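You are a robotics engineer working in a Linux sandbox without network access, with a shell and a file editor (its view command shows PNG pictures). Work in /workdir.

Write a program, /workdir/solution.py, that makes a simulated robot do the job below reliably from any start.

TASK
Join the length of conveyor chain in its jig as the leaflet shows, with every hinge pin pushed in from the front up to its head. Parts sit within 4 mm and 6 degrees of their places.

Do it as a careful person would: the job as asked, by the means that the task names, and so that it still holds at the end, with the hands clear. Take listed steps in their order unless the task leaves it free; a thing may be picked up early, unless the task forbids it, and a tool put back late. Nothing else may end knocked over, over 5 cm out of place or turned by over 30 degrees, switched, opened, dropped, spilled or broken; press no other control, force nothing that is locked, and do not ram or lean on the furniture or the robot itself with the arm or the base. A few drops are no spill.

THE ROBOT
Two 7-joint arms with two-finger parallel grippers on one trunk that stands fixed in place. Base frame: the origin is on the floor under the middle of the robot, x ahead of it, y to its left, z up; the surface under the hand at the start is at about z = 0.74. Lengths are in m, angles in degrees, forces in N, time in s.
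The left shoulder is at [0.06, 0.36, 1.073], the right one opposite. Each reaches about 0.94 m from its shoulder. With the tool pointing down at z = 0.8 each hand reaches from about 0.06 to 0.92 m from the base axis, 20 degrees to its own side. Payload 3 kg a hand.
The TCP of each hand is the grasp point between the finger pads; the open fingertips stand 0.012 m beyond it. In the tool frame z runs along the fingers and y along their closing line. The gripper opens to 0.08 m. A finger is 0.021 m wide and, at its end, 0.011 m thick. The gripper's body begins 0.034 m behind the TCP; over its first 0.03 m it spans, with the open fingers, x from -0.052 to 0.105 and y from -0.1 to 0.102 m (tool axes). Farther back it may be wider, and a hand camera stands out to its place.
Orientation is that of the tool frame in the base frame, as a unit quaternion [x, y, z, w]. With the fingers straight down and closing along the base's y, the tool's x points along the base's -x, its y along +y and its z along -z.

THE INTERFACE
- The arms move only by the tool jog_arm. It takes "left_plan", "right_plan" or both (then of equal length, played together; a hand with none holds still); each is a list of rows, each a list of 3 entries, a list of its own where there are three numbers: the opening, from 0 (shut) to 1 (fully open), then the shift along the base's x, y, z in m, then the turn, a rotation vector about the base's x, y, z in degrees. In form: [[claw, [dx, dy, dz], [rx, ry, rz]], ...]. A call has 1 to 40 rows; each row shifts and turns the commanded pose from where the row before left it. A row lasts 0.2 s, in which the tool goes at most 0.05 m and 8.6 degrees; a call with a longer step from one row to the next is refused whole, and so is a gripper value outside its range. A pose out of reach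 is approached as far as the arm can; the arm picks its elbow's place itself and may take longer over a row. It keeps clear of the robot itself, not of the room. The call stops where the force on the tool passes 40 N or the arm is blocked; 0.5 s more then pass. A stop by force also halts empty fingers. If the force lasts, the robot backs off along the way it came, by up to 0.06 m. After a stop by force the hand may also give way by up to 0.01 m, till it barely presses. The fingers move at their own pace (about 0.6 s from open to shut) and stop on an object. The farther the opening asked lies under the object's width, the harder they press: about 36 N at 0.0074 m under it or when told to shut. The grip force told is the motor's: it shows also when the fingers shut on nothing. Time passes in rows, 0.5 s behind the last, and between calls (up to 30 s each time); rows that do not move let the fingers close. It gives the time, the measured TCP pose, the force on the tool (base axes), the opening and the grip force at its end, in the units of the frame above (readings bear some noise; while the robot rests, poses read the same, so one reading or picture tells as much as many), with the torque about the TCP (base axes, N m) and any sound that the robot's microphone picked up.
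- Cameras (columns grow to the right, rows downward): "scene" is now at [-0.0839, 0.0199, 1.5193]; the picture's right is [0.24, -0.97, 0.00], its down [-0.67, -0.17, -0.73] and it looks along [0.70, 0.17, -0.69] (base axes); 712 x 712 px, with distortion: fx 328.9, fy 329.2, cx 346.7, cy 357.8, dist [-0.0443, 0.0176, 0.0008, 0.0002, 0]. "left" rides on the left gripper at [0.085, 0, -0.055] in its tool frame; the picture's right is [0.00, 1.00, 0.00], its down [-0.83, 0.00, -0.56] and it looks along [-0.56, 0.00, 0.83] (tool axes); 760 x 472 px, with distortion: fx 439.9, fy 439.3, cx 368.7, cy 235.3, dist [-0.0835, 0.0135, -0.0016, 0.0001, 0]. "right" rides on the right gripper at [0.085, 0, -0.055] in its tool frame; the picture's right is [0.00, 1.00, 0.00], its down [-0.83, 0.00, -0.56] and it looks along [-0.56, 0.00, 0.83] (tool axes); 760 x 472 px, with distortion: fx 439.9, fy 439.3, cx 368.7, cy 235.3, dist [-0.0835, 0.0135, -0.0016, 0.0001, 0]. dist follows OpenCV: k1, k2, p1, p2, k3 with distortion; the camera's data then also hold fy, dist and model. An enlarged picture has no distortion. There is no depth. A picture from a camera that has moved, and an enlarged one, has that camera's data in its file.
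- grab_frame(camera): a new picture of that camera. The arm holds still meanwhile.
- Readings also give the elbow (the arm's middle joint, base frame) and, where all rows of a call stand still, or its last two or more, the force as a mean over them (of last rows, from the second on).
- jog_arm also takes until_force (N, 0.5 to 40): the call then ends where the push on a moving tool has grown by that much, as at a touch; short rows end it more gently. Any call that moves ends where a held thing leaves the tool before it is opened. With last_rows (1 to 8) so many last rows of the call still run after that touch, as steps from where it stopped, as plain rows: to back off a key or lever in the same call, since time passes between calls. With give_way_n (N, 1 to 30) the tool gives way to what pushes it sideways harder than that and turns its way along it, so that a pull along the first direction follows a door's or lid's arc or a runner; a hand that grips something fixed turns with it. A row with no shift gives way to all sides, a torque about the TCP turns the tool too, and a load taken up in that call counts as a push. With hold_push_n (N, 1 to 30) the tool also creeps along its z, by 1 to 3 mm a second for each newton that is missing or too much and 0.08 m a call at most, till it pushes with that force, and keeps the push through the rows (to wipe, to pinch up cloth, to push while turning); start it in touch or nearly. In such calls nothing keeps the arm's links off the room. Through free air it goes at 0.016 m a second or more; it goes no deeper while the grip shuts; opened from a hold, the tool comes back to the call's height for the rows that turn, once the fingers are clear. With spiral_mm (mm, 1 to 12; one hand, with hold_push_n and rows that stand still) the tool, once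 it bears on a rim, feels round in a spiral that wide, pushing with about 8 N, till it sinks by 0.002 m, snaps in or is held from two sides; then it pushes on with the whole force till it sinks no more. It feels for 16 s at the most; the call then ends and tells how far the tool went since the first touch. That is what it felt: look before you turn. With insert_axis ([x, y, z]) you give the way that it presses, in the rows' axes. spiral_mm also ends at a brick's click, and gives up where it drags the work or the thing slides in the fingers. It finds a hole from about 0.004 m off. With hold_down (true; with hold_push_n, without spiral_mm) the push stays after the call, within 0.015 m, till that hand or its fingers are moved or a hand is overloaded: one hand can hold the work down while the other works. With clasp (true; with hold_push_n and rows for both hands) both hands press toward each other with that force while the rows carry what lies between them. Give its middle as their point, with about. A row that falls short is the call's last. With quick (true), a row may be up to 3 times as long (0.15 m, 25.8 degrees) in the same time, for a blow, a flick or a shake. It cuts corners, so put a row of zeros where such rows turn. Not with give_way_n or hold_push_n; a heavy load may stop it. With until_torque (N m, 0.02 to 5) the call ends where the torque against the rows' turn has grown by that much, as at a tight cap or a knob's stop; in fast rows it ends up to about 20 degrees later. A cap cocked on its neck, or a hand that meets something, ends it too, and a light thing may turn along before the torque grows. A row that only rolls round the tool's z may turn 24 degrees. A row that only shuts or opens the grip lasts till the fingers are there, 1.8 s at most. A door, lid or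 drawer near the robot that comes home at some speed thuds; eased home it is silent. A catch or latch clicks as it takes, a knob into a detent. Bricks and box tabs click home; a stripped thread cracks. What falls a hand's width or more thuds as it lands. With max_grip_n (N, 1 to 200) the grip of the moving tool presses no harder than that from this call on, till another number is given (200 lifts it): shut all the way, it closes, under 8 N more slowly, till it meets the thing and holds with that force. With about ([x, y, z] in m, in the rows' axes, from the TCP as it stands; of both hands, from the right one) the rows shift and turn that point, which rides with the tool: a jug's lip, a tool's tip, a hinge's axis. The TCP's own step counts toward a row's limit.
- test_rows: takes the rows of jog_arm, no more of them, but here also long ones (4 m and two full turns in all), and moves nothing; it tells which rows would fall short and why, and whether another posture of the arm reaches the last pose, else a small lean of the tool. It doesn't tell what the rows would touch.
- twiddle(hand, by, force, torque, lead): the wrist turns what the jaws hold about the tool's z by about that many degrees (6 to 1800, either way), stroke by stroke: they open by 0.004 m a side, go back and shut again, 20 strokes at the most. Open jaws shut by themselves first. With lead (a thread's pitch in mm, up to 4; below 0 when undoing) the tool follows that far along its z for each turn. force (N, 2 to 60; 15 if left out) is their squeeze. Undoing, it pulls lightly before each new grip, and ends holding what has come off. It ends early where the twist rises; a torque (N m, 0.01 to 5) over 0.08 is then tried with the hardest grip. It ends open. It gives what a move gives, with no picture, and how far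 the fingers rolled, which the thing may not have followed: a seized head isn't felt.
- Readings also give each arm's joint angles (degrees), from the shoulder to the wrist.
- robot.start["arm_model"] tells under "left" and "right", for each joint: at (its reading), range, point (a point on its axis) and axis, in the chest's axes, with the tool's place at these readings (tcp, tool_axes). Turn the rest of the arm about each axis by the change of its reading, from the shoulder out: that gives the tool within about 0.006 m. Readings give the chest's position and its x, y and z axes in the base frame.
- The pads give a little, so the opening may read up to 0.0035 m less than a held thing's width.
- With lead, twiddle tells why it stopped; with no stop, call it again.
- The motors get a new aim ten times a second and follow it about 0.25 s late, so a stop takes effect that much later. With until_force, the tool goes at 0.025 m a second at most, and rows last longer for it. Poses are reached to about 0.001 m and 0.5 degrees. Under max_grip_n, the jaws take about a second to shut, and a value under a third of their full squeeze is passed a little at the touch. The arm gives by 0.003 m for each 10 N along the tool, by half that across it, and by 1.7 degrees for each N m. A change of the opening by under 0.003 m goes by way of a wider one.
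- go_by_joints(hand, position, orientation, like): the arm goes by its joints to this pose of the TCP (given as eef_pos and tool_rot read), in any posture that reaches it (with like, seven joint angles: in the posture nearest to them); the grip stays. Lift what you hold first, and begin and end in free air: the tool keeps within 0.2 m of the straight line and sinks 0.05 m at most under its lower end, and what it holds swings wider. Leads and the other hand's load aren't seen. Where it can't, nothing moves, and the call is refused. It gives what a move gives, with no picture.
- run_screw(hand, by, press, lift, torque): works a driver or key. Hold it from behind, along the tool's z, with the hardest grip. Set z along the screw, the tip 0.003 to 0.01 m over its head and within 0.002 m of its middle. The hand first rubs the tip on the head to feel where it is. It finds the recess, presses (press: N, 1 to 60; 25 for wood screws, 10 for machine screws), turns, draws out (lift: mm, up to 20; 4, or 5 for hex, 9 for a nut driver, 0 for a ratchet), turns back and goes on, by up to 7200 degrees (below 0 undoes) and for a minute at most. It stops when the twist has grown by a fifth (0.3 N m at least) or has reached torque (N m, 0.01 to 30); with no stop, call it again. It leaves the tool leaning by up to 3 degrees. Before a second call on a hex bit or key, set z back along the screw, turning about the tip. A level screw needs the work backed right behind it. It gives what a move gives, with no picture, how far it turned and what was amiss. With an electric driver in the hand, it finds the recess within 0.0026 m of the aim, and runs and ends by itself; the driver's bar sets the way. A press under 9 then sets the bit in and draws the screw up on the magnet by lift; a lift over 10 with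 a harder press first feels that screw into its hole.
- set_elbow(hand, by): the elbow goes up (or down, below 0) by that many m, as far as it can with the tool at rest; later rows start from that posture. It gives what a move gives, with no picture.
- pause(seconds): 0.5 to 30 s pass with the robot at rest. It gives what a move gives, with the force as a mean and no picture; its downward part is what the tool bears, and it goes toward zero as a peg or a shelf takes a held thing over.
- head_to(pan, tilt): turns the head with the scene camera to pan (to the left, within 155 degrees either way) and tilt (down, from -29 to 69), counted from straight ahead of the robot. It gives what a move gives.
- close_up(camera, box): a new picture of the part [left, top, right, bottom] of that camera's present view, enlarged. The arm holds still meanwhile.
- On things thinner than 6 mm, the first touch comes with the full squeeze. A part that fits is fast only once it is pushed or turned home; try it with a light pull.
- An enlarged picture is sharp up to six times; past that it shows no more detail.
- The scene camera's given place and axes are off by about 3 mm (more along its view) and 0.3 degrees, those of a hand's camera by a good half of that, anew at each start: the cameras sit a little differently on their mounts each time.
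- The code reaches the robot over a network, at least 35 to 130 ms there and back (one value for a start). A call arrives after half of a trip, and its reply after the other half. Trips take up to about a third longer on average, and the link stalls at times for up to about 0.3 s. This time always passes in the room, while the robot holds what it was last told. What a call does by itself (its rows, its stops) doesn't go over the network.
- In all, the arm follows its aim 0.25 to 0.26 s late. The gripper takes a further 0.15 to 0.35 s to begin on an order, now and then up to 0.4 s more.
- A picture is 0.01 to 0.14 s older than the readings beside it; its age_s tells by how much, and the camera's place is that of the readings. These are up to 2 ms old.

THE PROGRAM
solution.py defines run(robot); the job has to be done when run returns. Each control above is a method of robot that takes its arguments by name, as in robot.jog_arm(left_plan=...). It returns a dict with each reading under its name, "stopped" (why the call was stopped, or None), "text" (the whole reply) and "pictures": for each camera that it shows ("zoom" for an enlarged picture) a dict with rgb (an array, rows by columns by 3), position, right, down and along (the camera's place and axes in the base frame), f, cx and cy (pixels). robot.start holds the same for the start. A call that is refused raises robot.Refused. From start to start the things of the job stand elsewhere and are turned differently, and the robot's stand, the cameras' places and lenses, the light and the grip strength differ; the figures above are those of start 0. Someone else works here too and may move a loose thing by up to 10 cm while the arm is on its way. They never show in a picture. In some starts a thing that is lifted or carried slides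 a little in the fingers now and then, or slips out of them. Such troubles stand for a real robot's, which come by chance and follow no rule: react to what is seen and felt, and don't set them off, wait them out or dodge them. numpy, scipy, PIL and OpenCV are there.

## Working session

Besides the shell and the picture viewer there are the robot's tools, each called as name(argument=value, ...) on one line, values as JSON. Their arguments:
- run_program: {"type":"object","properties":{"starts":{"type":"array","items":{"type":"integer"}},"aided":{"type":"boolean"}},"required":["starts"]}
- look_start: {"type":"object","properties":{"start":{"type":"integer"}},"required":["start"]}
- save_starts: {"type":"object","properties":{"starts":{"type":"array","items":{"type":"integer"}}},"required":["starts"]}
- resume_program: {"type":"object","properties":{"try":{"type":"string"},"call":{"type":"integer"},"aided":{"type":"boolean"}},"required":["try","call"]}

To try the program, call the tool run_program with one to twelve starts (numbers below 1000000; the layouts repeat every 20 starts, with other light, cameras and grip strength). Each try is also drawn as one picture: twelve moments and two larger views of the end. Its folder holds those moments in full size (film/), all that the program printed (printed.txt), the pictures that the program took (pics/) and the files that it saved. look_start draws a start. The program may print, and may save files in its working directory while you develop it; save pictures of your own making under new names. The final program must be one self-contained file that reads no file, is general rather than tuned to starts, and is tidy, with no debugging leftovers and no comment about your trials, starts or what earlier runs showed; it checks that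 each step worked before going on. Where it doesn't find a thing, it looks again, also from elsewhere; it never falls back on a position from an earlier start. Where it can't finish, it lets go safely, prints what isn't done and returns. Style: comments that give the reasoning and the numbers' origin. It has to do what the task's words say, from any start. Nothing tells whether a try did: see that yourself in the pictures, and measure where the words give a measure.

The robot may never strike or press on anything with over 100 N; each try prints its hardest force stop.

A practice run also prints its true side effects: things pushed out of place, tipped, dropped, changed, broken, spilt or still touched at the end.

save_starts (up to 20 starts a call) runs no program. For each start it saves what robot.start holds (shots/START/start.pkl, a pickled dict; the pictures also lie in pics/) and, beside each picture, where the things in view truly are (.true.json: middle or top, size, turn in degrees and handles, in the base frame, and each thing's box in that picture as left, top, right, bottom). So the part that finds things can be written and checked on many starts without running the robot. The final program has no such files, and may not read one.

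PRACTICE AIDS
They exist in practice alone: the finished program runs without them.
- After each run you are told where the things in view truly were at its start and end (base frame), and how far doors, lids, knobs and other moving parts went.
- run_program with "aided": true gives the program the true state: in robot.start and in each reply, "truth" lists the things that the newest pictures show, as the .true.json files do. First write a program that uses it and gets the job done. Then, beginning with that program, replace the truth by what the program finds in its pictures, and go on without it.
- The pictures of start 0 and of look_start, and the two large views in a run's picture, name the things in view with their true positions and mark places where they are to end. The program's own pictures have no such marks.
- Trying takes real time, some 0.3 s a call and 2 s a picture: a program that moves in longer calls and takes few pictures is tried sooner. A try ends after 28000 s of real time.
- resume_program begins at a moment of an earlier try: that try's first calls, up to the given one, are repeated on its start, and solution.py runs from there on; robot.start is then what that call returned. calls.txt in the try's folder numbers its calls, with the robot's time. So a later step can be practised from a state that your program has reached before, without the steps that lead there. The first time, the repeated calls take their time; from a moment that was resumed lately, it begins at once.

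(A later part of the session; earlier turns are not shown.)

```bash
cd /workdir && cat src/p3_robot.py
```

```text
# ------------------------------------------------------------------------------------------------
# The robot
# ------------------------------------------------------------------------------------------------

class Trouble(Exception):
    """A step didn't work; the table has to be looked at again."""


class Rig:
    """The robot and its newest readings."""

    def __init__(self, robot):
        self.robot, self.readings = robot, dict(robot.start)
        self.lenses = robot.start['pictures']
        self.scene_camera = camera_pose(self.lenses['scene'])
        self.scene_error = np.eye(4)

    def call(self, name, **arguments):
        try:
            reply = getattr(self.robot, name)(**arguments)
        except self.robot.Refused as refusal:
            raise Trouble(f'{name} was refused: {refusal}') from None
        self.readings.update(reply)
        return reply

    def close_up(self, name, camera, points):
        """An undistorted picture that takes in these points (None: all that the camera sees)."""
        lens = self.lenses[name]
        size = np.array(lens['rgb'].shape[1::-1])
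        low, high = np.zeros(2), size
        if points is not None:
            q = apply(inv(camera), points)
            flat = np.clip(q[:, :2] / np.maximum(q[:, 2:], 1), -1.2, 1.2)
            r2 = (flat ** 2).sum(1, keepdims=True)
            pixels = flat * (1 + lens['dist'][0] * r2 + lens['dist'][1] * r2 ** 2) * lens['f'] + [lens['cx'], lens['cy']]
            low = np.clip(pixels.min(0) - 8, 0, size - 60)
            high = np.clip(pixels.max(0) + 8, low + 60, size)
        return self.call('close_up', camera=name, box=[int(v) for v in (*low, *high)])['pictures']['zoom']

    def look(self, points=None):
        picture = self.close_up('scene', self.scene_camera, points)
        self.scene_camera = camera_pose(picture)
        return View(picture, self.scene_error @ self.scene_camera)


class Arm:
    # From the arm model: the wrist's middle lies 207 mm behind the TCP and 88 mm toward the shoulder,
    # and at most 718 mm from the shoulder. The last joint ends at -209 and 119; the elbow's swing takes up to 14.
    WRIST_BACK, WRIST_IN, STRETCH, ROLLS = 207, 88, 718, (-195, 105)

    def __init__(self, rig, name):
        self.rig, self.name = rig, name
        self.shoulder = (np.array(rig.readings['chest position']) + rig.readings['arm_model'][name]['point'][0]) * 1000
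        self.side = 1 if name == 'left' else -1     # the two arms count their joints in opposite senses
        self.camera, self.jig = CAMERA, None        # both are measured by Job.calibrate
        self.aim = self.pose                        # rows count from the commanded pose, not from the measured one
        self.opening = 80.0
        self.parked = False

    def read(self, key):
        return self.rig.readings[f'{self.name}_{key}']

    @property
    def pose(self):
        axes = Rotation.from_quat(self.read('tool_rot')).as_matrix()
        return pose(np.array(self.read('eef_pos')) * 1000, axes)

    @property
    def width(self):
        return self.read('width') * 1000

    @property
    def twisted(self):
        """Whether the elbow has wandered far to the side."""
        return abs(self.read('joint angles')[2]) > 55

    def look(self, points=None):
        """The camera's place is taken from the tool's reading, so that seeing and moving share one frame."""
        picture = self.rig.close_up(self.name, self.pose @ self.camera, points)
        return View(picture, self.pose @ self.camera, [(self.pose, fingers(round(self.width), 1.5))])

    def roll(self, T):
        """About what the last joint reads at that pose: the hand's heading less the arm's."""
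        angle = self.side * (heading(T[:, 1]) - 90 - heading(T[:3, 3] - self.shoulder))
        return (angle + 225) % 360 - 225

    def spare_reach(self, T):
        """By how many mm the arm could reach farther; below 0 if it can't take the pose."""
        flange = T[:3, 3] - self.WRIST_BACK * T[:3, 2] - self.shoulder
        wrist = flange - self.WRIST_IN * unit(flange - (flange @ T[:3, 2]) * T[:3, 2])
        # The fingers have to point downward, and the wrist bends them 37 degrees toward the shoulder at most.
        points = T[2, 2] < -0.5 and T[:2, 2] @ unit(flange[:2]) > -0.6
        return self.STRETCH - norm(wrist) if points and self.ROLLS[0] < self.roll(T) < self.ROLLS[1] else -1

    def over(self, T):
        """Whether the hand is already about over that pose, and turned like it."""
        return apart(self.aim, T) < 25 and norm(offset(self.aim, T)[3:]) < 15

    def path(self, start, goal, step):
        """Poses on the straight way, turning the way round that the last joint allows."""
        way = goal[:3, 3] - start[:3, 3]
        spin = wrap(heading(goal[:, 1]) - heading(start[:, 1]))
        if abs(spin) > 20:
            swing = wrap(heading(goal[:3, 3] - self.shoulder) - heading(start[:3, 3] - self.shoulder))
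            spin += 360 * round((self.side * (self.roll(goal) - self.roll(start)) + swing - spin) / 360)
        tilt = rotvec(turn(z=-spin) @ goal @ inv(start))
        count = int(max(norm(way) / step, (abs(spin) + norm(tilt)) / 8)) + 1        # a row turns 8.6 at most
        return [pose(start[:3, 3] + s * way, (turn(z=s * spin) @ turn(*s * tilt) @ start)[:3, :3])
                for s in np.arange(1, count + 1) / count]

    def jog(self, poses, **options):
        """Runs through the poses, one row each. Gives why it stopped short, or None."""
        self.parked = False
        for first in range(0, len(poses), 40):
            told = [self.aim] + poses[first:first + 40]
            rows = [[self.opening / 80, ((B[:3, 3] - A[:3, 3]) / 1000).tolist(), rotvec(B @ inv(A)).tolist()]
                    for A, B in zip(told, told[1:])]
            reply = self.rig.call('jog_arm', **{f'{self.name}_plan': rows}, **options)
            self.aim = told[-1]
            if reply['stopped'] or 'out of reach' in reply['text']:
                self.aim = self.pose
                return reply['stopped'] or 'out of reach'
        return None

    def move(self, *goals, step=35.0):
        """A move through free air. A row of rest at each corner keeps the arm from cutting it, and two at the end
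        let it settle: a picture is up to 0.14 s older than the readings."""
        poses = [self.aim]
        for goal in goals:
            if np.abs(offset(poses[-1], goal)).max() > 0.05:
                poses += self.path(poses[-1], goal, step) + [goal]
        stopped = self.jog(poses[1:] + poses[-1:]) if len(poses) > 1 else None
        if stopped:
            raise Trouble(f'the {self.name} arm stopped: {stopped}')

    def swing(self, goal):
        """A long move high in the air. Straight moves past the shoulder let the elbow wander off to the side,
        so this goes by the joints, into the posture with the elbow up."""
        like = [-self.side * heading(goal[:3, 3] - self.shoulder), 10, 0, 115, 0, 60, self.roll(goal)]
        try:
            self.rig.call('go_by_joints', hand=self.name, position=(goal[:3, 3] / 1000).tolist(),
                          orientation=Rotation.from_matrix(goal[:3, :3]).as_quat().tolist(), like=like)
        except Trouble:
            self.move(goal, step=45)
        self.aim, self.parked = self.pose, False

    def creep(self, goal, force, step):
        """Goes toward the goal until the push has grown by `force` N. True if it touched."""
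        poses = self.path(self.aim, goal, step)
        line = [self.aim] + self.path(self.aim, goal, 0.1)
        stopped = self.jog(poses, until_force=force)
        if stopped and 'as much as was asked' not in stopped:
            raise Trouble(f'the {self.name} arm stopped: {stopped}')
        if stopped:         # the commanded pose stays on the line, as far along as the tool got
            here = self.pose[:3, 3]
            self.aim = min(line, key=lambda T: norm(T[:3, 3] - here))
        return bool(stopped)

    def feel(self, way, force, step):
        return self.creep(shift(*way) @ self.aim, force, step)

    def inch(self, way, left, force):
        """Goes that way till left() mm are used up. The joints stick and then slip by up to 2 mm, so the first step
        ends short; going back after an overshoot would leave behind whatever was pushed along."""
        for short in (1.5, 0.3, 0.3, 0.3):
            if left() > short + 0.3 and self.feel(way * (left() - short), force, 0.5):
                break

    def settle(self, goal, within, step=5.0, axes=np.eye(3)):
        """Friction in the joints leaves the tool up to 1 mm and 0.5 degrees off, so correct until it reads
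        close enough along the given axes. True if it touched something on the way."""
        for _ in range(5):
            if self.creep(goal, 6, step):
                return True
            error, twist = axes.T @ axes @ (goal[:3, 3] - self.pose[:3, 3]), rotvec(goal @ inv(self.pose))
            if norm(error) < within and norm(twist) < 0.6:
                break
            self.aim = pose(self.aim[:3, 3] - 0.6 * error, (turn(*-0.6 * twist * (norm(twist) >= 0.6)) @ self.aim)[:3, :3])
        return False

    def grip(self, opening):
        self.opening = opening
        self.jog([self.aim])
        return self.width
```

```bash
cd /workdir && sed -n 1,440p src/p4_job.py
```

```text
# ------------------------------------------------------------------------------------------------
# The job
# ------------------------------------------------------------------------------------------------

# The leaflet: the links from left to right, and its steps 2 to 9. Pin i joins links i - 1 and i.
CHAIN = [PLAIN, FLIGHT, PLAIN, PLAIN, PLAIN, FLIGHT, PLAIN, PLAIN]
STEPS = [('link', 0), ('link', 1), ('pin', 1), ('link', 2), ('link', 3), ('pin', 2), ('pin', 3),
         ('link', 4), ('link', 5), ('pin', 4), ('pin', 5), ('link', 6), ('link', 7), ('pin', 6), ('pin', 7)]

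TABLE = 740.0       # from the task; the jig gives the exact height
CRUISE = 85.0       # of fingers and load over the table: 10 mm more than the flights in the jig
PIN_LANE = [box((20, 320), (-150, -56), (0, 50))]     # where the fingers bring the pins in
LINK_LANE = [box((-20, 50), (-40, 40), (0, 40))]      # where they bring a link in, seen from its place
RACK_PINS = -7.0    # the pins' axes in their rack, from the height of the jig's bed
PIN_DROOP = 2.8     # a pin on the table rests on its head and its tip
PINCH = 8.0         # things are held this far beyond the TCP, so that the hand's body clears the flights


class Grip:
    """A way to hold a part: the tool's pose seen from the part, the opening before, the width held."""

    def __init__(self, point, spin, lean, opening, width, cost, slack=0):
        self.tool = shift(*point) @ turn(z=spin) @ DOWN @ turn(y=lean) @ shift(z=-PINCH)
        self.opening, self.cost = opening, cost
        self.widths = width - slack - 3.6, width + slack + 1        # the pads give by up to 3.5 mm
        self.rest = np.eye(4)       # how the part stands on the table when the fingers open
        self.ends = np.eye(4)       # and how it lies after that

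    def holds(self, width):
        return self.widths[0] < width < self.widths[1]


@functools.lru_cache(maxsize=None)
def grips(part):
    """The grips of cost 0 leave room for the jig's rail. The others are for a link that is far off or
    hemmed in, which is first put down somewhere handier. Leaning the hand adds 3.5 mm of reach a degree."""
    if part is PIN:     # the head is pinched at the pads' front edge, the shaft points to the camera's side
        return [Grip((0, -10.5, lean / 10), -90, lean, 17, HEAD_WIDTH, lean / 10) for lean in (0, 12, 22)]
    found = []
    for spin, lean in itertools.product((0, 180), (0, 10, -10, 20, -20, 30, -30, 42)):
        cost = 10 + abs(lean) / 10
        found.append(Grip((0, 0, 11), spin, lean, 68, LINK_WIDTH, cost if lean else 0))
        found.append(Grip((-11, 0, 11), spin, lean, 64, LINK_WIDTH, cost + 2))        # by the fork
        if part is FLIGHT:
            found.append(Grip((0, 0, 32), spin + 90, lean, 24, 6, cost + 2))            # by the flight
        elif abs(lean) < 25:        # one finger on the tongue's tip, one in the fork, which is 28 mm wide
            found.append(Grip((7.7, 0, 7.5 + abs(lean) / 8), spin + 90, lean, 50, 39.4, cost + 2 + abs(lean) / 5))
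        # As a last resort: a link is 73 mm across its corners, so the open hand goes over it at any heading.
        found += [Grip((-4, 0, 11.5), spin + skew, lean, 80, LINK_WIDTH, cost + 12, 20) for skew in range(20, 180, 20)]
    return found


@functools.lru_cache(maxsize=None)
def righting_grips(part):
    """Grips from all round, for a link that has fallen over: by its sides, or by a fork's tip and the shoulder
    behind it. The hand swings it as near upright as it can, and from there it falls onto its feet. A plain link
    does so from up to 90 degrees over its round ends, anything else from 65. Failing that, a plain link is moved
    on its back to where the hand has more room."""
    holds = [((x, 0, z), spin, 70, LINK_WIDTH) for x in (-21, 3) for z in (4.5, 10.5) for spin in (0, 180)]
    holds += [((-7.75, y, AXIS_Z), spin, 52, 39.3) for y in (-24.5, 24.5) for spin in (90, 270)]
    found = []
    for (point, spin, opening, width), lean in itertools.product(holds, range(-180, 180, 15)):
        grip = Grip(point, spin, lean, opening, width, 14)
        if gap([(grip.tool, HAND + fingers(opening))], [(np.eye(4), part.solids)]) < 0:
            continue
        for tilt in (0, 25, -25, 50, -50) + (65, -65, 79, -79, 180) * (part is PLAIN and width == LINK_WIDTH):
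            T = turn(*grip.tool[:3, 1] * tilt)
            T = shift(z=-apply(T, part.points)[:, 2].min()) @ T
            lowest = min(apply(T @ grip.tool, solid.points)[:, 2].min() for solid in HAND)
            if (T @ grip.tool)[2, 2] < -0.52 and lowest > (7 if tilt == 180 else -8):
                grip.rest = shift(z=max(0, 7 - lowest)) @ T
                grip.ends = T if tilt == 180 else np.eye(4)
                grip.cost += 45 if tilt == 180 else abs(tilt) / 10
                found.append(grip)
                break
    return found


def corners(x, y, z=(0,)):
    return list(itertools.product(x, y, z))


def near(bodies, T, distance):
    return [(P, solids) for P, solids in bodies if apart(P, T) < distance + norm(solids[0].points, axis=1).max()]


class Load:
    """What a hand carries: the thing as it lay, and its pose seen from the tool."""

    def __init__(self, arm, thing, grip, T):
        self.arm, self.thing, self.grip, self.pose = arm, thing, grip, T

    def tool(self, T):
        """Where the tool is when the thing is at T."""
        return T @ inv(self.pose)


class Job:
    def __init__(self, robot):
        self.rig = Rig(robot)
        self.arms = [Arm(self.rig, 'left'), Arm(self.rig, 'right')]
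        self.table, self.jig, self.leaflet, self.rack = TABLE, None, None, None
        self.loose = []         # things that lie about
        self.seen = []          # every place where something has lain: the table surely reaches there
        self.chain = []         # poses of the links in the jig, seen from the jig
        self.gaps = {}          # by how much each joint's two holes miss each other along the chain
        self.threaded = set()   # joints with a pin in them
        self.pinned = set()     # joints whose pin is home
        self.attempts = []      # (arm, grip, place) of each pick that was begun and hasn't worked
        self.carried = None
        self.lost_at = []       # where a hand was found empty

    # ---- looking ----

    def survey(self):
        """Takes stock with the scene camera, the arms out of its way."""
        if self.jig is None:
            self.locate_jig()
        for arm in self.arms:
            self.park(arm)
        self.loose = [t for t in self.lying(PIN) if self.ground(t.middle) == 'rack']      # a shoulder may hide these
        for x in ((-420, 220), (120, 720)):     # in two halves, for about 1 mm a pixel
            self.note(self.rig.look(apply(self.jig, corners(x, (-330, 330), (-BED_HEIGHT,)))), self.jig)
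        if self.rack is None:
            self.locate_rack()

    def locate_jig(self):
        """Finds the jig with the scene camera and measures it with a hand's. The difference, up to 10 mm, is
        the scene camera's error, which is then taken out of all its pictures."""
        for arm in self.arms:
            self.park(arm)
        pan, tilt = self.rig.robot.start['head pan, tilt']
        for turned_by in (0, 25, -25):
            self.rig.call('head_to', pan=pan + turned_by, tilt=tilt)
            seen = find_jig(self.rig.look(), self.table)
            if seen is not None:
                seen = find_jig(self.rig.look(apply(seen, corners((-80, 420), (-120, 80)))), self.table)
            if seen is not None:
                seen = upright(seen)
                behind = apply(seen, corners((-220, 560), (100, 480), (-BED_HEIGHT, 260)))
                self.leaflet = find_leaflet(self.rig.look(behind), seen)
                if self.leaflet is not None:
                    break
        else:
            raise Trouble('the jig and its leaflet are not in sight')
        arm = max(self.arms, key=lambda arm: arm.spare_reach(seen @ DOWN))
        self.calibrate(arm, seen)
        self.rig.scene_error = arm.jig @ inv(seen)
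        self.jig, self.leaflet = arm.jig, self.rig.scene_error @ self.leaflet
        self.table = self.jig[2, 3] - BED_HEIGHT

    def locate_rack(self):
        """The rack reaches 20 mm beyond its row of pins. A shoulder may hide part of that from the scene camera."""
        if not self.lying(PIN):
            self.search(PIN)
        for looks in range(3):
            pins = [apply(inv(self.jig), t.middle) for t in self.lying(PIN)]
            if not pins:
                raise Trouble('the pins are nowhere to be seen')
            (left, _, _), (right, _, _), y = np.min(pins, 0), np.max(pins, 0), np.median(pins, 0)[1]
            if len(pins) >= len(CHAIN) - 1 or looks == 2:
                break
            self.note(self.look_down(self.jig @ shift((left + right) / 2, y - 40, 260), self.arms).look(), self.jig)
        self.rack = [box((left - 20, right + 20), (y - 16, y + 36), (-BED_HEIGHT, -3))]

    def calibrate(self, arm, guess):
        """The camera's place on the hand and the arm's readings are each 1 to 2 mm off what is told. So the
        camera is set by the fingertips that it sees, and the jig is measured in this arm's own readings."""
        arm.opening = 80.0
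        end = min((shift(x, -25) for x in (25, JIG_LENGTH - 25)), key=lambda T: apart(guess @ T, shift(*arm.shoulder)))
        for x, y in ((0, -20), (-50, -20), (50, -20), (0, 30), (0, -60)):       # black tips need a light ground
            self.look_down(guess @ end @ shift(x, y, 190), [arm])
            view = arm.look()
            view.blockers = []
            tips, match = fit(view, RUBBER_TIPS, arm.pose, (5, 5, 5, 0.2, 0.05, 0.2), (5, 3, 1.5, 0.7))
            if match > 0.75:
                arm.camera = inv(tips) @ view.pose
                break
        else:
            raise Trouble(f'the {arm.name} camera does not show the fingertips')
        view = arm.look(apply(guess @ end, corners((-70, 70), (-50, 55))))

        def measured(guess):
            T, match = fit(view, JIG, guess, (10, 10, 0.01, 0.01, 0.01, 0.3), (14, 8, 4, 2, 1), self.chain_bodies(guess))
            if match < 0.35:
                raise Trouble(f'the {arm.name} camera does not show the jig')
            return T

        jig = measured(guess)
        arm.jig = measured(shift(z=self.feel_bed(arm, jig)) @ jig)

    def feel_bed(self, arm, jig):
        """How much higher the bed is than thought. The rail is too narrow to show that in one picture."""
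        bodies = [*self.chain_bodies(jig), (self.leaflet, LEAFLET), *(t.body for t in self.loose)]
        spots = [jig @ shift(x, -30, FINGERTIP) @ turn(z=spin) @ DOWN for x in range(50, 320, 25) for spin in (-90, 0, 180)]
        for T in sorted(spots, key=lambda T: norm(offset(arm.aim, T))):
            if arm.spare_reach(T) > 10 and self.room(T, 0, bodies) > 12:
                arm.opening = 4.0
                self.travel(arm, shift(z=14) @ T)
                if not arm.feel((0, 0, -28), 3, 0.7):
                    raise Trouble('the bed is not where it seems to be')
                return arm.pose[2, 3] - T[2, 3]
        return 0.0

    def see_jig(self, arm, view, others=()):
        """The arm's readings err by a millimetre from place to place, so the rail is measured again nearby."""
        jig, match = fit(view, JIG, arm.jig, (2, 3, 0.01, 0.01, 0.01, 0.3), (4, 2.5, 1.2, 0.7),
                         [*self.chain_bodies(arm.jig), *others])
        if match > 0.4:
            arm.jig = jig

    def look_down(self, camera, arms):
        """Brings the camera of one of these arms to that place, looking straight down. Gives the arm."""
        tools = [camera @ turn(z=spin) @ DOWN @ turn(y=34) @ shift(*-CAMERA[:3, 3]) for spin in (-90, 90, 0, 180)]
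        ways = [(arm.spare_reach(T) < 50, arm.parked, i, arm, T) for arm in arms for i, T in enumerate(tools)
                if arm.spare_reach(T) > 10 and gap([(T, HAND)], [(self.leaflet, LEAFLET)]) > 10]
        if not ways:
            raise Trouble('no hand reaches over the place to look at')
        *_, arm, T = min(ways, key=lambda way: way[:3])
        self.travel(arm, T)
        return arm

    def ground(self, point):
        """What is under that point: 'bed', 'rack' or 'table'."""
        x, y, _ = apply(inv(self.jig), point)
        if -20 < x < 357 and -60 < y < 14:
            return 'bed'
        return 'rack' if self.rack and self.rack[0].distance(np.array([x, y, -15])) < 0 else 'table'

    def lying(self, part):
        return [thing for thing in self.loose if thing.part is part]

    def in_chain(self, thing):
        """Whether it is one of the links that are laid."""
        return any(thing.part is part and apart(self.jig @ T, thing.pose) < 22 for T, part in zip(self.chain, CHAIN))

    def note(self, view, jig):
        """Enters the links and pins that the view shows, in place of what was known there. Gives them."""
        def on(*grounds):
            return lambda T: apart(T, jig @ shift(JIG_LENGTH / 2)) < 650 and self.ground(T[:3, 3]) in grounds

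        links, pins, bed = [], [], jig[2, 3]
        for z, ground in ((bed - BED_HEIGHT, 'table'), (bed, 'bed')):
            links += find_plain(view, z, on(ground)) + find_flights(view, z, on(ground))
            pins += find_pins(view, z + HEAD_WIDTH / 2, PIN_DROOP, on(ground)) if self.rack else []
        pins += find_pins(view, bed + RACK_PINS, 0, on('rack') if self.rack else on('table'))
        found = distinct([t for t in links if t.match > 0.42 and not self.in_chain(t)], 30)
        found += distinct([t for t in pins if t.match > 0.5], 8)
        found = [t for t in found if view.inside(view.project(apply(t.pose, t.part.points))).all()]
        self.loose = found + [old for old in self.loose if not any(
            new.part is old.part and norm((new.middle - old.middle)[:2]) < (15 if old.part is PIN else 40) for new in found)]
        self.seen += [t.middle[:2] for t in found]
        return found

    def missing(self, part):
        """Whether fewer of them lie about than the chain still needs."""
        needed = len(CHAIN) - 1 - len(self.threaded) if part is PIN else CHAIN[len(self.chain):].count(part)
        return len(self.lying(part)) < needed

    def search(self, part):
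        """Looks over the table with the hands' cameras, for things that the scene camera doesn't show or that
        have fallen and don't lie as they should. Two views of each place tell how high they are."""
        grid = itertools.product((170, -100, 420, -330), (-100, 60))
        for x, y in [apply(inv(self.jig), T[:3, 3])[:2] for T in self.lost_at[-1:]] + list(grid):
            views, arms = [], self.arms
            for dx, dy in ((-35, 20), (35, -20)):
                with contextlib.suppress(Trouble):
                    if self.missing(part):
                        arms = [self.look_down(self.jig @ shift(x + dx, y + dy, 270), arms)]
                        views.append(arms[0].look())
                        self.note(views[-1], self.jig)
            if self.missing(part) and len(views) == 2:
                known = [body for body in self.obstacles(arms[0]) if body[1] is not LEAFLET and body[1] is not self.rack]
                self.loose += filter(None, [find_tumbled(views, part, self.table, known)])

    # ---- getting about ----

    def chain_bodies(self, jig):
        return [(jig @ T, part.solids) for T, part in zip(self.chain, CHAIN)]

    def obstacles(self, arm, but=None):
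        jig = self.jig if arm.jig is None else arm.jig
        bodies = [(jig, JIG_BODY), (self.leaflet, LEAFLET)] + self.chain_bodies(jig)
        return bodies + [t.body for t in self.loose if t is not but] + ([(jig, self.rack)] if self.rack else [])

    def room(self, T, opening, bodies):
        """How far the hand at that pose stays from the bodies and from the table."""
        solids = HAND + fingers(opening)
        lowest = min(apply(T, s.points)[:, 2].min() for s in solids)
        return min(lowest - self.table, gap([(T, solids)], near(bodies, T, 170)))

    def travel(self, arm, goal):
        """Up, across and down to the goal. The other arm makes way first."""
        for other in self.arms:
            if other is not arm:
                self.park(other)
        if arm.parked:
            arm.swing(self.gate(arm, goal))
        start, end = self.aloft(arm, arm.aim), self.aloft(arm, goal)
        if apart(start, end) > 25 or norm(offset(start, end)[3:]) > 15:
            arm.move(start, self.before_leaflet(start), self.before_leaflet(end), end, goal)
        else:
            arm.move(*([start, end] if apart(arm.aim, goal) > 3 else []), goal)

    def aloft(self, arm, T):
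        """The pose raised so that the hand and its load pass over everything on the table."""
        points = [solid.points for solid in HAND + fingers(80)]
        if self.carried and self.carried.arm is arm:
            points.append(apply(self.carried.pose, self.carried.thing.part.points))
        height = max([self.table + CRUISE] + [apply(t.pose, t.part.points)[:, 2].max() + 10 for t in self.loose])
        return shift(z=max(0, height - apply(T, np.concatenate(points))[:, 2].min())) @ T

    def before_leaflet(self, T):
        """The pose drawn back so that the hand, which sweeps 150 mm round the TCP, can turn before the leaning sheet."""
        if self.leaflet is None:
            return T
        _, y, z = apply(inv(self.leaflet), T[:3, 3])
        limit = min(z + 30, 265) * np.tan(np.radians(LEAFLET_LEAN)) - 175
        return shift(*self.leaflet[:3, 1] * min(0, limit - y)) @ T

    def gate(self, arm, T):
        """Toward that pose at shoulder height, over the leaflet's top: where the arm swings in and out."""
        way = (T[:3, 3] - arm.shoulder) * [1, 1, 0]
        return pose(arm.shoulder + unit(way) * np.clip(norm(way), 420, 540), T[:3, :3])

    def park(self, arm):
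        """Out to the side and up, clear of the table, the scene camera and the other arm."""
        if not arm.parked:
            if arm.aim[2, 3] < self.table + 280:
                start = self.aloft(arm, arm.aim)
                arm.move(start, self.before_leaflet(start), self.gate(arm, start), step=45)
            angle = self.rig.robot.start['head pan, tilt'][0] + 55 * arm.side
            arm.swing(shift(*arm.shoulder) @ turn(z=angle) @ shift(420) @ DOWN)
            arm.parked = True

    # ---- picking up and putting down ----

    def risk(self, arm, thing, grip, T=None, more=()):
        """0 if the arm can well take or leave the thing at T (where it lies, if left out) with that grip;
        it grows as the hand comes closer than 3 mm to something, and is infinite where there is no way."""
        T = thing.pose if T is None else T
        if arm.spare_reach(T @ grip.tool) < 6:
            return np.inf
        others = [body for body in self.obstacles(arm, thing) if thing.part is not PIN or body[1] is not self.rack]
        room = self.room(T @ grip.tool, grip.opening, [*others, *more])
        failures = sum(a is arm and g is grip and apart(place, T) < 12 for a, g, place in self.attempts)
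        return np.inf if room < -6 else 2 * max(0, 3 - room) ** 2 + 10 * failures

    def bother(self, arm, tool):
        """The cost of getting there: an arm near the end of its reach may fall short, and changing arms or grips takes time."""
        return max(0, 80 - arm.spare_reach(tool)) / 20 + 1.5 * arm.parked - 3 * (arm.over(tool) and not arm.parked)

    def inspect(self, arm, thing, grip):
        """Looks at the thing from over its grip. Gives it as it lies now; it may have been moved."""
        arm.opening = grip.opening
        self.attempts.append((arm, grip, thing.pose))
        self.travel(arm, self.aloft(arm, shift(z=55) @ thing.pose @ grip.tool))
        self.loose = [t for t in self.loose if t is not thing]
        view = arm.look()
        found = [t for t in self.note(view, arm.jig) if t.part is thing.part and norm(t.middle - thing.middle) < 25]
        best = min(found, key=lambda t: norm(t.middle - thing.middle), default=None)
        if best is None or best.match < 0.6:        # it may not lie flat
            spread = (3, 3, 2, 3, 0.01 if thing.part is PIN else 3, 3)
            T, match = fit(view, thing.part, thing.pose, spread, (4, 2.5, 1.2, 0.7))
            if match > max(0.55, best.match + 0.05 if best else 0):
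                self.loose = [t for t in self.loose if t is not best] + [best := Thing(thing.part, T, match)]
        if best is None:
            raise Trouble('a part is no longer where it was')
        self.attempts.pop()
        return best

    def take(self, things, plan):
        """Picks up one of the things, as plan(things) says once the hand's camera has seen it from there."""
        thing, arm, grip, spot = plan(things)
        for _ in range(4):
            if arm.jig is None:
                self.calibrate(arm, self.jig)
            looker, thing = arm, self.inspect(arm, thing, grip)
            thing, arm, grip, spot = plan([thing])
            tool = thing.pose @ grip.tool
            if arm is looker and arm.over(tool):
                break
        else:
            raise Trouble('the part cannot be made out')
        self.attempts.append((arm, grip, thing.pose))
        arm.opening = grip.opening
        up = unit([0, 0, 1] - tool[2, 1] * tool[:3, 1])     # along the pads, even if the thing leans
        self.travel(arm, shift(*up * (arm.aim[2, 3] - tool[2, 3])) @ tool)
        touched = arm.creep(shift(*up * 12) @ tool, 4, 5) or arm.settle(tool, 1.0, 3)
        if touched and arm.pose[2, 3] > tool[2, 3] + 2:
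            raise Trouble('the hand met something on the way down')
        if not grip.holds(arm.grip(0)):
            arm.grip(grip.opening)
            raise Trouble('the fingers did not close on the part as they should')
        self.attempts.pop()
        self.loose.remove(thing)
        held = inv(arm.pose) @ thing.pose
        held[1, 3] = inv(grip.tool)[1, 3]       # closing has centred it
        self.carried = Load(arm, thing, grip, held)
        return spot

    def see_held(self, view):
        """Measures how the carried thing sits in the fingers. It can slide and tip between the pads only."""
        load = self.carried
        arm, part = load.arm, load.thing.part
        if not load.grip.holds(arm.width):
            raise Trouble('the part has slipped out of the fingers')
        across = np.abs(load.pose[1, :3])       # the closing line, in the thing's axes
        spread = np.r_[3 - 2 * across, 0.7 + 5 * across]
        if part is PIN:
            spread[4] = 0.01
        T, match = fit(view, part, arm.pose @ load.pose, spread)
        if match < 0.75:
            pivot = arm.pose @ shift(z=PINCH)
            slips = itertools.product((-6, 0, 6), (-5, 0, 5), (-24, -12, 0, 12, 24))
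            guesses = [pivot @ shift(x, 0, z) @ turn(y=tip) @ inv(pivot) @ arm.pose @ load.pose for x, z, tip in slips]
            T, match = fit(view, part, best_fit(view, part, [T] + guesses, spread, (4, 2, 1))[0], spread)
        if match < 0.5:
            raise Trouble('the carried part is not to be made out')
        load.pose = inv(arm.pose) @ T
        return T

    def put_down(self, T):
        """Sets the carried thing down at T, by touch."""
        load = self.carried
        arm, tool = load.arm, load.tool(T)
        self.travel(arm, shift(z=25) @ tool)
        if not arm.creep(shift(z=8) @ tool, 2, 3):
            arm.feel((0, 0, -14), 2, 0.7)
        if arm.pose[2, 3] > tool[2, 3] + 13:        # more than it can have slid in the fingers
            self.attempts.append((arm, load.grip, T))
            raise Trouble('something is in the way of putting the part down')
        self.let_go()
        self.loose.append(Thing(load.thing.part, T @ inv(load.grip.rest) @ load.grip.ends))

    def let_go(self):
        self.carried.arm.grip(self.carried.grip.opening)
        self.carried = None
```

```bash
cd /workdir && sed -n 441,871p src/p4_job.py
```

```text
    def handy(self, thing, slot, T=None, more=()):
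        """Whether an arm can take the link (at T) straight to that slot or, if it is on its back, turn it over."""
        T = thing.pose if T is None else T
        if T[2, 2] < 0:
            return any(grip.ends[2, 2] > 0 and arm.spare_reach(T @ grip.tool) > 40 and self.risk(arm, thing, grip, T) < 10
                       for arm in self.arms for grip in righting_grips(thing.part))
        return any(self.can_lay(arm, grip, slot) and arm.spare_reach(T @ grip.tool) > 15 and self.risk(arm, thing, grip, T, more) == 0
                   for arm in self.arms for grip in grips(thing.part) if not grip.cost)

    def free_spot(self, arm, thing, grip, slot):
        """A near place on the table for the link that is in nobody's way and from where it can go into its slot."""
        points = np.array(self.seen + [p[:2] for p in apply(self.jig, corners((-40, 380), (-90, 40)))])
        table = ConvexHull(points).equations
        spots = [self.jig @ shift(x, y, -BED_HEIGHT) for x in range(-300, 600, 25) for y in range(-250, 200, 25)]
        spots = [T for T in spots if (table @ [*T[:2, 3], 1]).max() < 5 and apart(T, thing.pose) > 30]
        others = self.obstacles(arm, thing) + [(self.jig, PIN_LANE)] * (thing.part is FLIGHT)
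        for spot in sorted(spots, key=lambda T: apart(T, thing.pose) + apart(T, self.jig @ LINK_PLACES[slot]) / 2):
            if gap([(spot, thing.part.solids)], near(others, spot, 80)) > 25:
                turns = [spot @ turn(z=angle) for angle in range(0, 360, 30)]
                for T in sorted(turns, key=lambda T: norm(offset(T @ grip.rest, thing.pose)[3:])):
                    if self.risk(arm, thing, grip, T @ grip.rest) < 1 and self.handy(thing, slot, T @ grip.ends):
                        return T @ grip.rest
        return None

    def fetch(self, part):
        if not self.lying(part):
            raise Trouble('the part is nowhere to be seen')
        return self.lying(part)

    def clear_way(self, lane):
        """Puts loose links aside that lie in the lane, a list of (pose, solids)."""
        for _ in range(3):
            blocking = [t for t in self.loose if t.part is not PIN and gap([t.body], lane) < 5]
            if blocking:
                self.take_link(blocking, min(len(self.chain), len(CHAIN) - 1), aside=True)

    # ---- links ----

    def can_lay(self, arm, grip, slot):
        return all(arm.spare_reach(self.jig @ LINK_PLACES[slot] @ shift(x) @ grip.tool) > 12 for x in (0, 20))

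    def plan_link(self, things, slot, aside=False):
        """The best of these links to take, with arm, grip and the spot to put it first (None: straight into the jig)."""
        flights = [(self.jig @ T, part.solids) for T, part in zip(LINK_PLACES, CHAIN) if part is FLIGHT]
        options = []
        for thing in things:
            # First go the links that the flights will hem in once they stand in the jig, or that lie in the pins' way.
            ways = grips(thing.part) + (righting_grips(thing.part) if thing.pose[2, 2] < 0.95 else [])
            usable = [(arm, grip) for arm in self.arms for grip in ways if arm.spare_reach(thing.pose @ grip.tool) > 6]
            hemmed = not self.handy(thing, slot, more=flights) and self.handy(thing, slot)
            urgency = 4 * hemmed + 4 * (thing.part is FLIGHT and gap([thing.body], [(self.jig, PIN_LANE)]) < 0)
            if not any(self.risk(arm, thing, grip, more=flights) < 2 for arm, grip in usable):
                urgency = 20
            for arm, grip in usable:
                direct = not aside and not grip.cost and self.can_lay(arm, grip, slot)
                cost = (0 if direct else max(grip.cost, 9)) + self.bother(arm, thing.pose @ grip.tool) - urgency
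                options.append((cost, thing, arm, grip, direct))
        best, least = None, np.inf
        for cost, thing, arm, grip, direct in sorted(options, key=lambda option: option[0]):
            if cost < least and (cost := cost + self.risk(arm, thing, grip)) < least:
                spot = None if direct else self.free_spot(arm, thing, grip, slot)
                if direct or spot is not None:
                    best, least = (thing, arm, grip, spot), cost
        if best is None:
            raise Trouble('no link can be taken')
        return best

    def take_link(self, things, slot, aside=False):
        """Takes one of the links for that slot. False if it had to be (or was to be) put aside instead."""
        spot = self.take(things, lambda things: self.plan_link(things, slot, aside))
        if spot is not None:
            self.put_down(spot)
        return spot is None

    def add_link(self, slot):
        self.clear_way([(self.jig @ LINK_PLACES[slot], LINK_LANE)])
        things = self.fetch(CHAIN[slot])
        for _ in range(4):
            if self.take_link(things, slot):
                break
            things = self.loose[-1:]
        else:
            raise Trouble('the link could not be brought within reach')
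        arm = self.carried.arm
        self.bring_link(slot)
        if not any(self.lay_link(slot, attempt) for attempt in range(3)):
            raise Trouble('the link does not go into its place')
        self.let_go()
        self.chain.append(LINK_PLACES[slot])
        self.gaps[slot] = 0.0
        arm.move(shift(z=60) @ arm.aim)
        view = arm.look(apply(arm.jig @ LINK_PLACES[slot], corners((-70, 70), (-45, 50), (0, 20))))
        self.see_links(arm, view, (slot - 1, slot))

    def bring_link(self, slot):
        """Carries the link alongside the jig to its slot, not over the chain, which it could catch or fall on."""
        load, place = self.carried, LINK_PLACES[slot]
        arm, (x, y, _) = load.arm, apply(inv(self.jig), load.thing.middle)
        if self.ground(load.thing.middle) == 'bed' or x > place[0, 3] + 19:
            return
        lane = 55 if y > -22 else -100      # 42 mm off the jig's walls; a link is 37 from its middle to a corner
        way = [shift(*self.jig[:3, 1] * (lane - y)) @ arm.aim] if -100 < y < 55 else []
        for T in way + [load.tool(self.jig @ place @ shift(19, lane - place[1, 3]))]:
            T = self.before_leaflet(self.aloft(arm, T))
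            if arm.spare_reach(T) > 15:
                self.travel(arm, T)

    def lay_link(self, slot, attempt):
        """The fork has only 0.5 mm of play on the tongue, less than the arm can aim. So the link is set
        against the rail, as its neighbour is, and slid home along it."""
        load, place, off_rail = self.carried, LINK_PLACES[slot], 0
        arm, thing = load.arm, load.thing
        # The last link comes in with its tongue raised over the right stop, turned about the fork's hole.
        raised = FORK_HOLE @ turn(y=-8 if slot == len(CHAIN) - 1 else 0) @ inv(FORK_HOLE)
        self.travel(arm, load.tool(arm.jig @ place @ shift(19, -2.5, 22) @ raised))
        view = arm.look()
        in_hand = [(self.see_held(view), thing.part.solids)]
        self.see_jig(arm, view, in_hand)
        if slot:
            self.see_link(arm, view, slot - 1, in_hand)
            x, y = offset(place, self.chain[-1] @ shift(PITCH))[:2]
            # Up to its neighbour, but as much toward its own place as the pin's play allows.
            place, off_rail = place @ shift(np.clip(x - np.clip(x, -0.5, 0.5), -6, 2)), max(0, -y)
        held, goal = load.pose, arm.jig @ place
        along, back = goal[:3, 0], goal[:3, 1]
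        # The fingers must stay above the rail, and the hand above the flights.
        if self.room(goal @ inv(held), round(arm.width), [(arm.jig, JIG.solids), *self.chain_bodies(arm.jig)[:-1]]) < -0.5:
            raise Trouble('the link sits badly in the fingers')

        def where():
            return offset(goal, arm.pose @ held @ inv(raised))[0]

        def slide():
            arm.feel(-along * (where() - 2) + back * 0.3, 7, 1.5)
            return where() < 4

        if arm.settle(goal @ shift(19, -2.5, 1.8) @ raised @ inv(held), 1.2, 3) or not arm.feel(back * 5, 2, 0.5):
            return False
        arm.feel(back * 0.4, 7, 0.5)
        start = arm.aim
        if off_rail > 0.8 or not slide():
            # Press on the tongue from farther in front and wipe back: the fork drops on and takes it to the rail.
            wipe = off_rail + 2 + attempt
            arm.move(start, shift(*-back * wipe) @ start, step=5)
            arm.feel(-along * 12, 3, 0.6)
            arm.feel(-along * 1.2 + back * (wipe + 0.3), 15, 0.25)
            if not slide():
                arm.move(start, shift(*-back * 2) @ start, step=5)
                return False
        if slot == len(CHAIN) - 1:
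            level = arm.aim @ held @ inv(raised) @ inv(held)
            raised = np.eye(4)
            arm.creep(shift(*-back * 0.3) @ level, 8, 0.5)
        arm.inch(-along, where, 6)
        arm.feel((0, 0, -4.5), 2, 0.5)
        return True

    def see_link(self, arm, view, slot, others=()):
        """Measures the link of that slot, if it shows. One that is gone, and that no pin held, counts as not laid."""
        chain, place = self.chain_bodies(arm.jig), arm.jig @ LINK_PLACES[slot]
        spread, others = (3, 2, 1, 0.7, 0.7, 2), [*chain[:slot], *chain[slot + 1:], *others]
        others += near([t.body for t in self.loose], place, 50)
        if Edges(view, CHAIN[slot], chain[slot][0], 1, others).expected < 110:     # 300 samples in full view
            return False
        T, match = fit(view, CHAIN[slot], chain[slot][0], spread, others=others)
        if match < 0.75:    # the pad's edge and the link's lie 4 mm apart and can be taken for each other
            guesses = [T] + [place @ shift(x, y) for x in (-4, 0, 4) for y in (0, -3.5, -7)]
            T, match = best_fit(view, CHAIN[slot], guesses, spread, others=others)
        error = offset(place, T)
        if match > 0.42 and np.all(np.abs(error) < (9, 12, 2, 3, 3, 8)):
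            self.chain[slot] = LINK_PLACES[slot] @ shift(*error[:3]) @ turn(z=error[5])
            return True
        if slot > max(self.threaded, default=-1):
            del self.chain[slot:]
            raise Trouble(f'link {slot + 1} is not in its place')
        return False

    def see_links(self, arm, view, slots, others=()):
        """Measures the rail and the links of these slots. Pictures from different places disagree by a
        millimetre, so a joint's gap is taken only from two links in the same one."""
        self.see_jig(arm, view, others)
        shown = [slot for slot in slots if 0 <= slot < len(self.chain) and self.see_link(arm, view, slot, others)]
        for slot in shown:
            if slot - 1 in shown:
                self.gaps[slot] = self.chain[slot][0, 3] - self.chain[slot - 1][0, 3] - PITCH

    def look_at_joint(self, slot):
        """A picture from straight over the links' front faces, where a gap under a pin's head shows."""
        place = LINK_PLACES[slot] @ shift(-PITCH / 2)
        arm = self.look_down(self.jig @ shift(place[0, 3], -LINK_WIDTH, 175), [a for a in self.arms if a.jig is not None])
        view = arm.look(apply(arm.jig @ place, corners((-65, 95), (-100, 48), (0, 10))))
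        self.see_links(arm, view, (slot - 1, slot, slot + 1))
        return arm, view

    def astray(self):
        """The links that need setting right, and by how much along the chain. The task allows 4 mm; a link that
        waits for its pin has to be closer to its neighbour's pitch than the pin's pointed tip can draw it."""
        found = []
        for slot, (T, place) in enumerate(zip(self.chain, LINK_PLACES)):
            waits = slot and slot not in self.threaded
            x, y, *_, yaw = offset(place, T)
            x = self.gaps[slot] if waits else x
            if abs(x) > (1.6 if waits else 2.8) or y < -2 or abs(yaw) > 3.5:
                found.append((slot, -x))
        return found

    def set_right(self):
        """Grips a link that lies off its place, draws it along and squares it against the rail. The pins' play,
        0.7 mm each, adds up toward the right, so of the pinned links the last goes first."""
        slot, way = min(self.astray(), key=lambda found: -found[0] if found[0] in self.threaded else found[0])
        T = self.chain[slot]
        ways = [(arm.parked, arm, grip) for arm in self.arms for grip in grips(CHAIN[slot])
                if arm.jig is not None and not grip.cost and self.can_lay(arm, grip, slot)]
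        _, arm, grip = min(ways, key=lambda way: way[0])
        tool = arm.jig @ shift(*T[:3, 3]) @ grip.tool
        arm.opening = grip.opening
        self.travel(arm, shift(z=20) @ tool)
        if arm.settle(tool, 0.8, 3) or not grip.holds(arm.grip(0)):
            arm.grip(grip.opening)
            raise Trouble(f'link {slot + 1} could not be gripped in the jig')
        along = arm.jig[:3, 0] * np.sign(way)
        goal = arm.pose[:3, 3] + along * abs(way)
        arm.inch(along, lambda: (goal - arm.pose[:3, 3]) @ along, 8)
        arm.feel(arm.jig[:3, 1] * (LINK_PLACES[slot][1, 3] - T[1, 3] + 1), 5, 0.5)
        arm.grip(grip.opening)
        for n in range(len(self.chain) - 1, -1, -2):
            self.look_at_joint(n)

    # ---- pins ----

    def hole(self, jig, joint):
        """The pose of a pin that is home in that joint. Both links lie on the bed, so both tell its height."""
        return jig @ shift(z=(self.chain[joint - 1][2, 3] - self.chain[joint][2, 3]) / 2) @ self.chain[joint] @ FORK_HOLE

    def pin_way(self, joint, grip):
        return [self.hole(self.jig, joint) @ shift(y=y) @ grip.tool for y in (-62, -40, -20, 0)]

    def plan_pin(self, things, joint):
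        """The pin, arm and grip to take. Stray pins go first; the rack is emptied from the left."""
        options = []
        for arm, grip in itertools.product(self.arms, grips(PIN)):
            reach = min(arm.spare_reach(T) for T in self.pin_way(joint, grip))
            for thing in things if reach > 8 else ():
                cost = grip.cost + self.bother(arm, thing.pose @ grip.tool) + apply(inv(self.jig), thing.middle)[0] / 200
                cost -= min(reach, 40) / 10 + 30 * (self.ground(thing.middle) != 'rack')
                options.append((cost + self.risk(arm, thing, grip), thing, arm, grip))
        if min((option[0] for option in options), default=np.inf) == np.inf:
            raise Trouble('no pin can be taken')
        return *min(options, key=lambda option: option[0])[1:], None

    def add_pin(self, joint):
        if joint not in self.threaded:
            self.clear_way([(T, HAND + fingers(17)) for T in self.pin_way(joint, grips(PIN)[0])])
            self.take(self.fetch(PIN), lambda things: self.plan_pin(things, joint))
            load = self.carried
            depth = self.thread_pin(joint)
            self.threaded.add(joint)
            self.let_go()
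            self.press_pin(load.arm, load.grip, joint, depth, 9)
        self.seat_pin(joint)

    def thread_pin(self, joint):
        """Pushes the carried pin in as far as it goes in the fingers. Gives how far its head then stands off."""
        arm = self.carried.arm
        self.travel(arm, self.carried.tool(self.hole(arm.jig, joint) @ shift(0, 3, 52)))
        view = arm.look(apply(self.hole(arm.jig, joint), corners((-62, 62), (-15, 70), (0, 55))))
        pin = [(self.see_held(view), PIN.solids)]
        self.see_links(arm, view, (joint - 1, joint), pin)
        if abs(self.gaps[joint]) > 2.5:
            raise Trouble('the holes of the joint do not meet')
        held, hole = self.carried.pose, self.hole(arm.jig, joint)

        def tool(depth, across=0.0, up=0.0):
            return hole @ shift(across, depth, up) @ inv(held)

        def depth():
            return offset(hole, arm.pose @ held)[1]

        bodies = [(arm.jig, JIG_BODY), *self.chain_bodies(arm.jig)]
        # Short of home: fingers that touch the link would drag the chain along as they open.
        deepest = next((d for d in (-3, -8, -16, -24) if gap([(tool(d), HAND)], bodies) > 0), None)
        if deepest is None:
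            raise Trouble('the pin sits badly in the fingers')
        start = -PIN_LENGTH - 3
        arm.move(tool(start - 3, 0, 52), tool(start - 3, 0, 25))
        try:
            # The pointed tip finds the hole from 2 mm off. Taps of 2.5 N don't tip the pin in the fingers,
            # and its height is what one picture shows least well.
            for spot in ((0, 0), (0, -2.2), (0, 2.2), (-2.2, 0), (2.2, 0), (0, -4.4), (0, 4.4)):
                if arm.settle(tool(start, *spot), 0.6, 5, hole[:3, [0, 2]].T):
                    raise Trouble('the hand met something in front of the jig')
                arm.creep(tool(start + 10, *spot), 2.5, 1.0)
                if depth() > -PIN_LENGTH + 2.7:
                    arm.creep(tool(deepest, *spot), 6, 1.55)
                # Held up at the tongue: the pin drags the loose fork to and fro till the holes meet.
                for drag in (-1.8, 1.8):
                    if -PIN_LENGTH + 10 < depth() < -28:
                        arm.creep(tool(depth() - 2, spot[0] + drag, spot[1]), 8, 1.0)
                        arm.creep(tool(deepest, spot[0] + drag / 2, spot[1]), 6, 1.55)
                if depth() > -28:
                    return depth()
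                arm.move(tool(start, *spot), step=5)
            raise Trouble('the pin does not go into its hole')
        except Trouble:     # lifting a pin that is partly in would lift the chain
            arm.move(shift(*hole[:3, 1] * (start - 3 - depth())) @ arm.aim, step=5)
            raise

    def press_pin(self, arm, grip, joint, depth, force):
        """Pushes on the head with the shut fingertips."""
        hole = self.hole(arm.jig, joint)
        behind = hole @ shift(y=min(depth, 0) - HEAD_LENGTH - 4) @ grip.tool
        if norm(offset(arm.aim, behind)[:3]) < 25:
            arm.move(behind, step=8)
        else:
            self.travel(arm, shift(z=15) @ behind)
            if arm.creep(behind, 4, 3):
                raise Trouble('the hand met something in front of the jig')
        arm.grip(0)
        arm.feel(hole[:3, 1] * (10 - min(depth, 0)), force, 1.0)
        arm.move(shift(*hole[:3, 1] * -6) @ arm.aim, step=8)

    def seat_pin(self, joint):
        """Looks at the head, and presses harder as long as it stands off the link."""
        self.pinned.discard(joint)
        for force in (12, 18, 28, None):
            depth = self.see_head(joint)
            if depth is None:
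                raise Trouble('the pin is not in its hole')
            if depth > (-0.6 if force else -1.0):       # the tongue's side play alone is 1 mm
                self.pinned.add(joint)
                return
            ways = [(arm, grip) for grip in grips(PIN) for arm in sorted(self.arms, key=lambda arm: arm.parked)
                    if arm.jig is not None and min(arm.spare_reach(T) for T in self.pin_way(joint, grip)) > 8]
            if force and ways:
                self.press_pin(*ways[0], joint, depth, force)
        raise Trouble('the pin does not go home')

    def see_head(self, joint):
        """How far the head of the pin in that joint stands off the link (below 0); None if there is no pin."""
        arm, view = self.look_at_joint(joint)
        hole, ys = self.hole(arm.jig, joint), np.arange(-1.5, -66, -0.5)
        red = view.sample(coloured(view, 'red', 0.25).astype(np.float32), view.project(apply(hole, corners((0,), ys)))) > 0.5
        if red[:10].mean() < 0.5:
            self.threaded.discard(joint)
            return None
        self.threaded.add(joint)
        guess = hole @ shift(y=ys[red][-1] + HEAD_LENGTH)
        T, match = fit(view, PIN, guess, (1, 3, 0.3, 0.3, 0.01, 0.5), others=self.chain_bodies(arm.jig))
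        return offset(hole, T if match > 0.4 else guess)[1]

    # ---- the whole ----

    def put_away(self):
        """Leaves what a hand still holds in a safe place."""
        load = self.carried
        if load and load.arm.width > load.grip.widths[0]:
            spot = None if load.thing.part is PIN else self.free_spot(load.arm, load.thing, load.grip, len(self.chain))
            self.put_down(load.thing.pose if spot is None else spot)
        elif load:
            self.lost_at.append(load.arm.pose)
        self.carried = None

    def recover(self, step):
        """At the start and after a mishap: empties the hand, finds all that the chain still needs, and checks the
        links that no pin holds yet."""
        self.put_away()
        if step[0] == 'pin':        # a second pin must never be driven at the first
            self.see_head(step[1])
        self.survey()
        for part in (PLAIN, FLIGHT, PIN):
            if self.missing(part):
                self.search(part)
        for slot in range(len(self.chain) - 1, max(self.threaded, default=-1), -2):
            self.look_at_joint(slot)

    def undone(self):
        return [(kind, n) for kind, n in STEPS if (n >= len(self.chain) if kind == 'link' else n not in self.pinned)]

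    def do(self):
        failures, shaken = collections.Counter(), True
        while max(failures.values(), default=0) < 8:
            step = (self.undone() or [('check', 0)])[0]
            try:
                if shaken:
                    self.recover(step)
                    shaken = False
                for arm in self.arms:
                    if arm.twisted:
                        self.park(arm)
                for _ in range(3):
                    if self.astray():
                        self.set_right()
                if step[0] == 'link':
                    self.add_link(step[1])
                elif step[0] == 'pin':
                    self.add_pin(step[1])
                else:
                    for joint in sorted(self.pinned, reverse=True):
                        self.seat_pin(joint)
                    if not self.astray():
                        break
                    raise Trouble('the chain lies off its place')
            except Trouble as trouble:
                print(f'{name(step)}: {trouble}')
                failures[step] += 1
                shaken = True

    def leave(self):
        with contextlib.suppress(Trouble):
            self.put_away()
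        if self.carried:
            self.let_go()
        for arm in self.arms:
            with contextlib.suppress(Trouble):
                self.park(arm)
        left = [name(step) for step in self.undone()] + [f'link {slot + 1} in its place' for slot, _ in self.astray()]
        print('Not done: ' + ', '.join(left) if left else 'The chain is joined and every pin is home.')


def name(step):
    kind, number = step
    return {'link': f'link {number + 1}', 'pin': f'pin {number}', 'check': 'last look'}[kind]


def run(robot):
    job = Job(robot)
    try:
        job.do()
    finally:
        job.leave()
```

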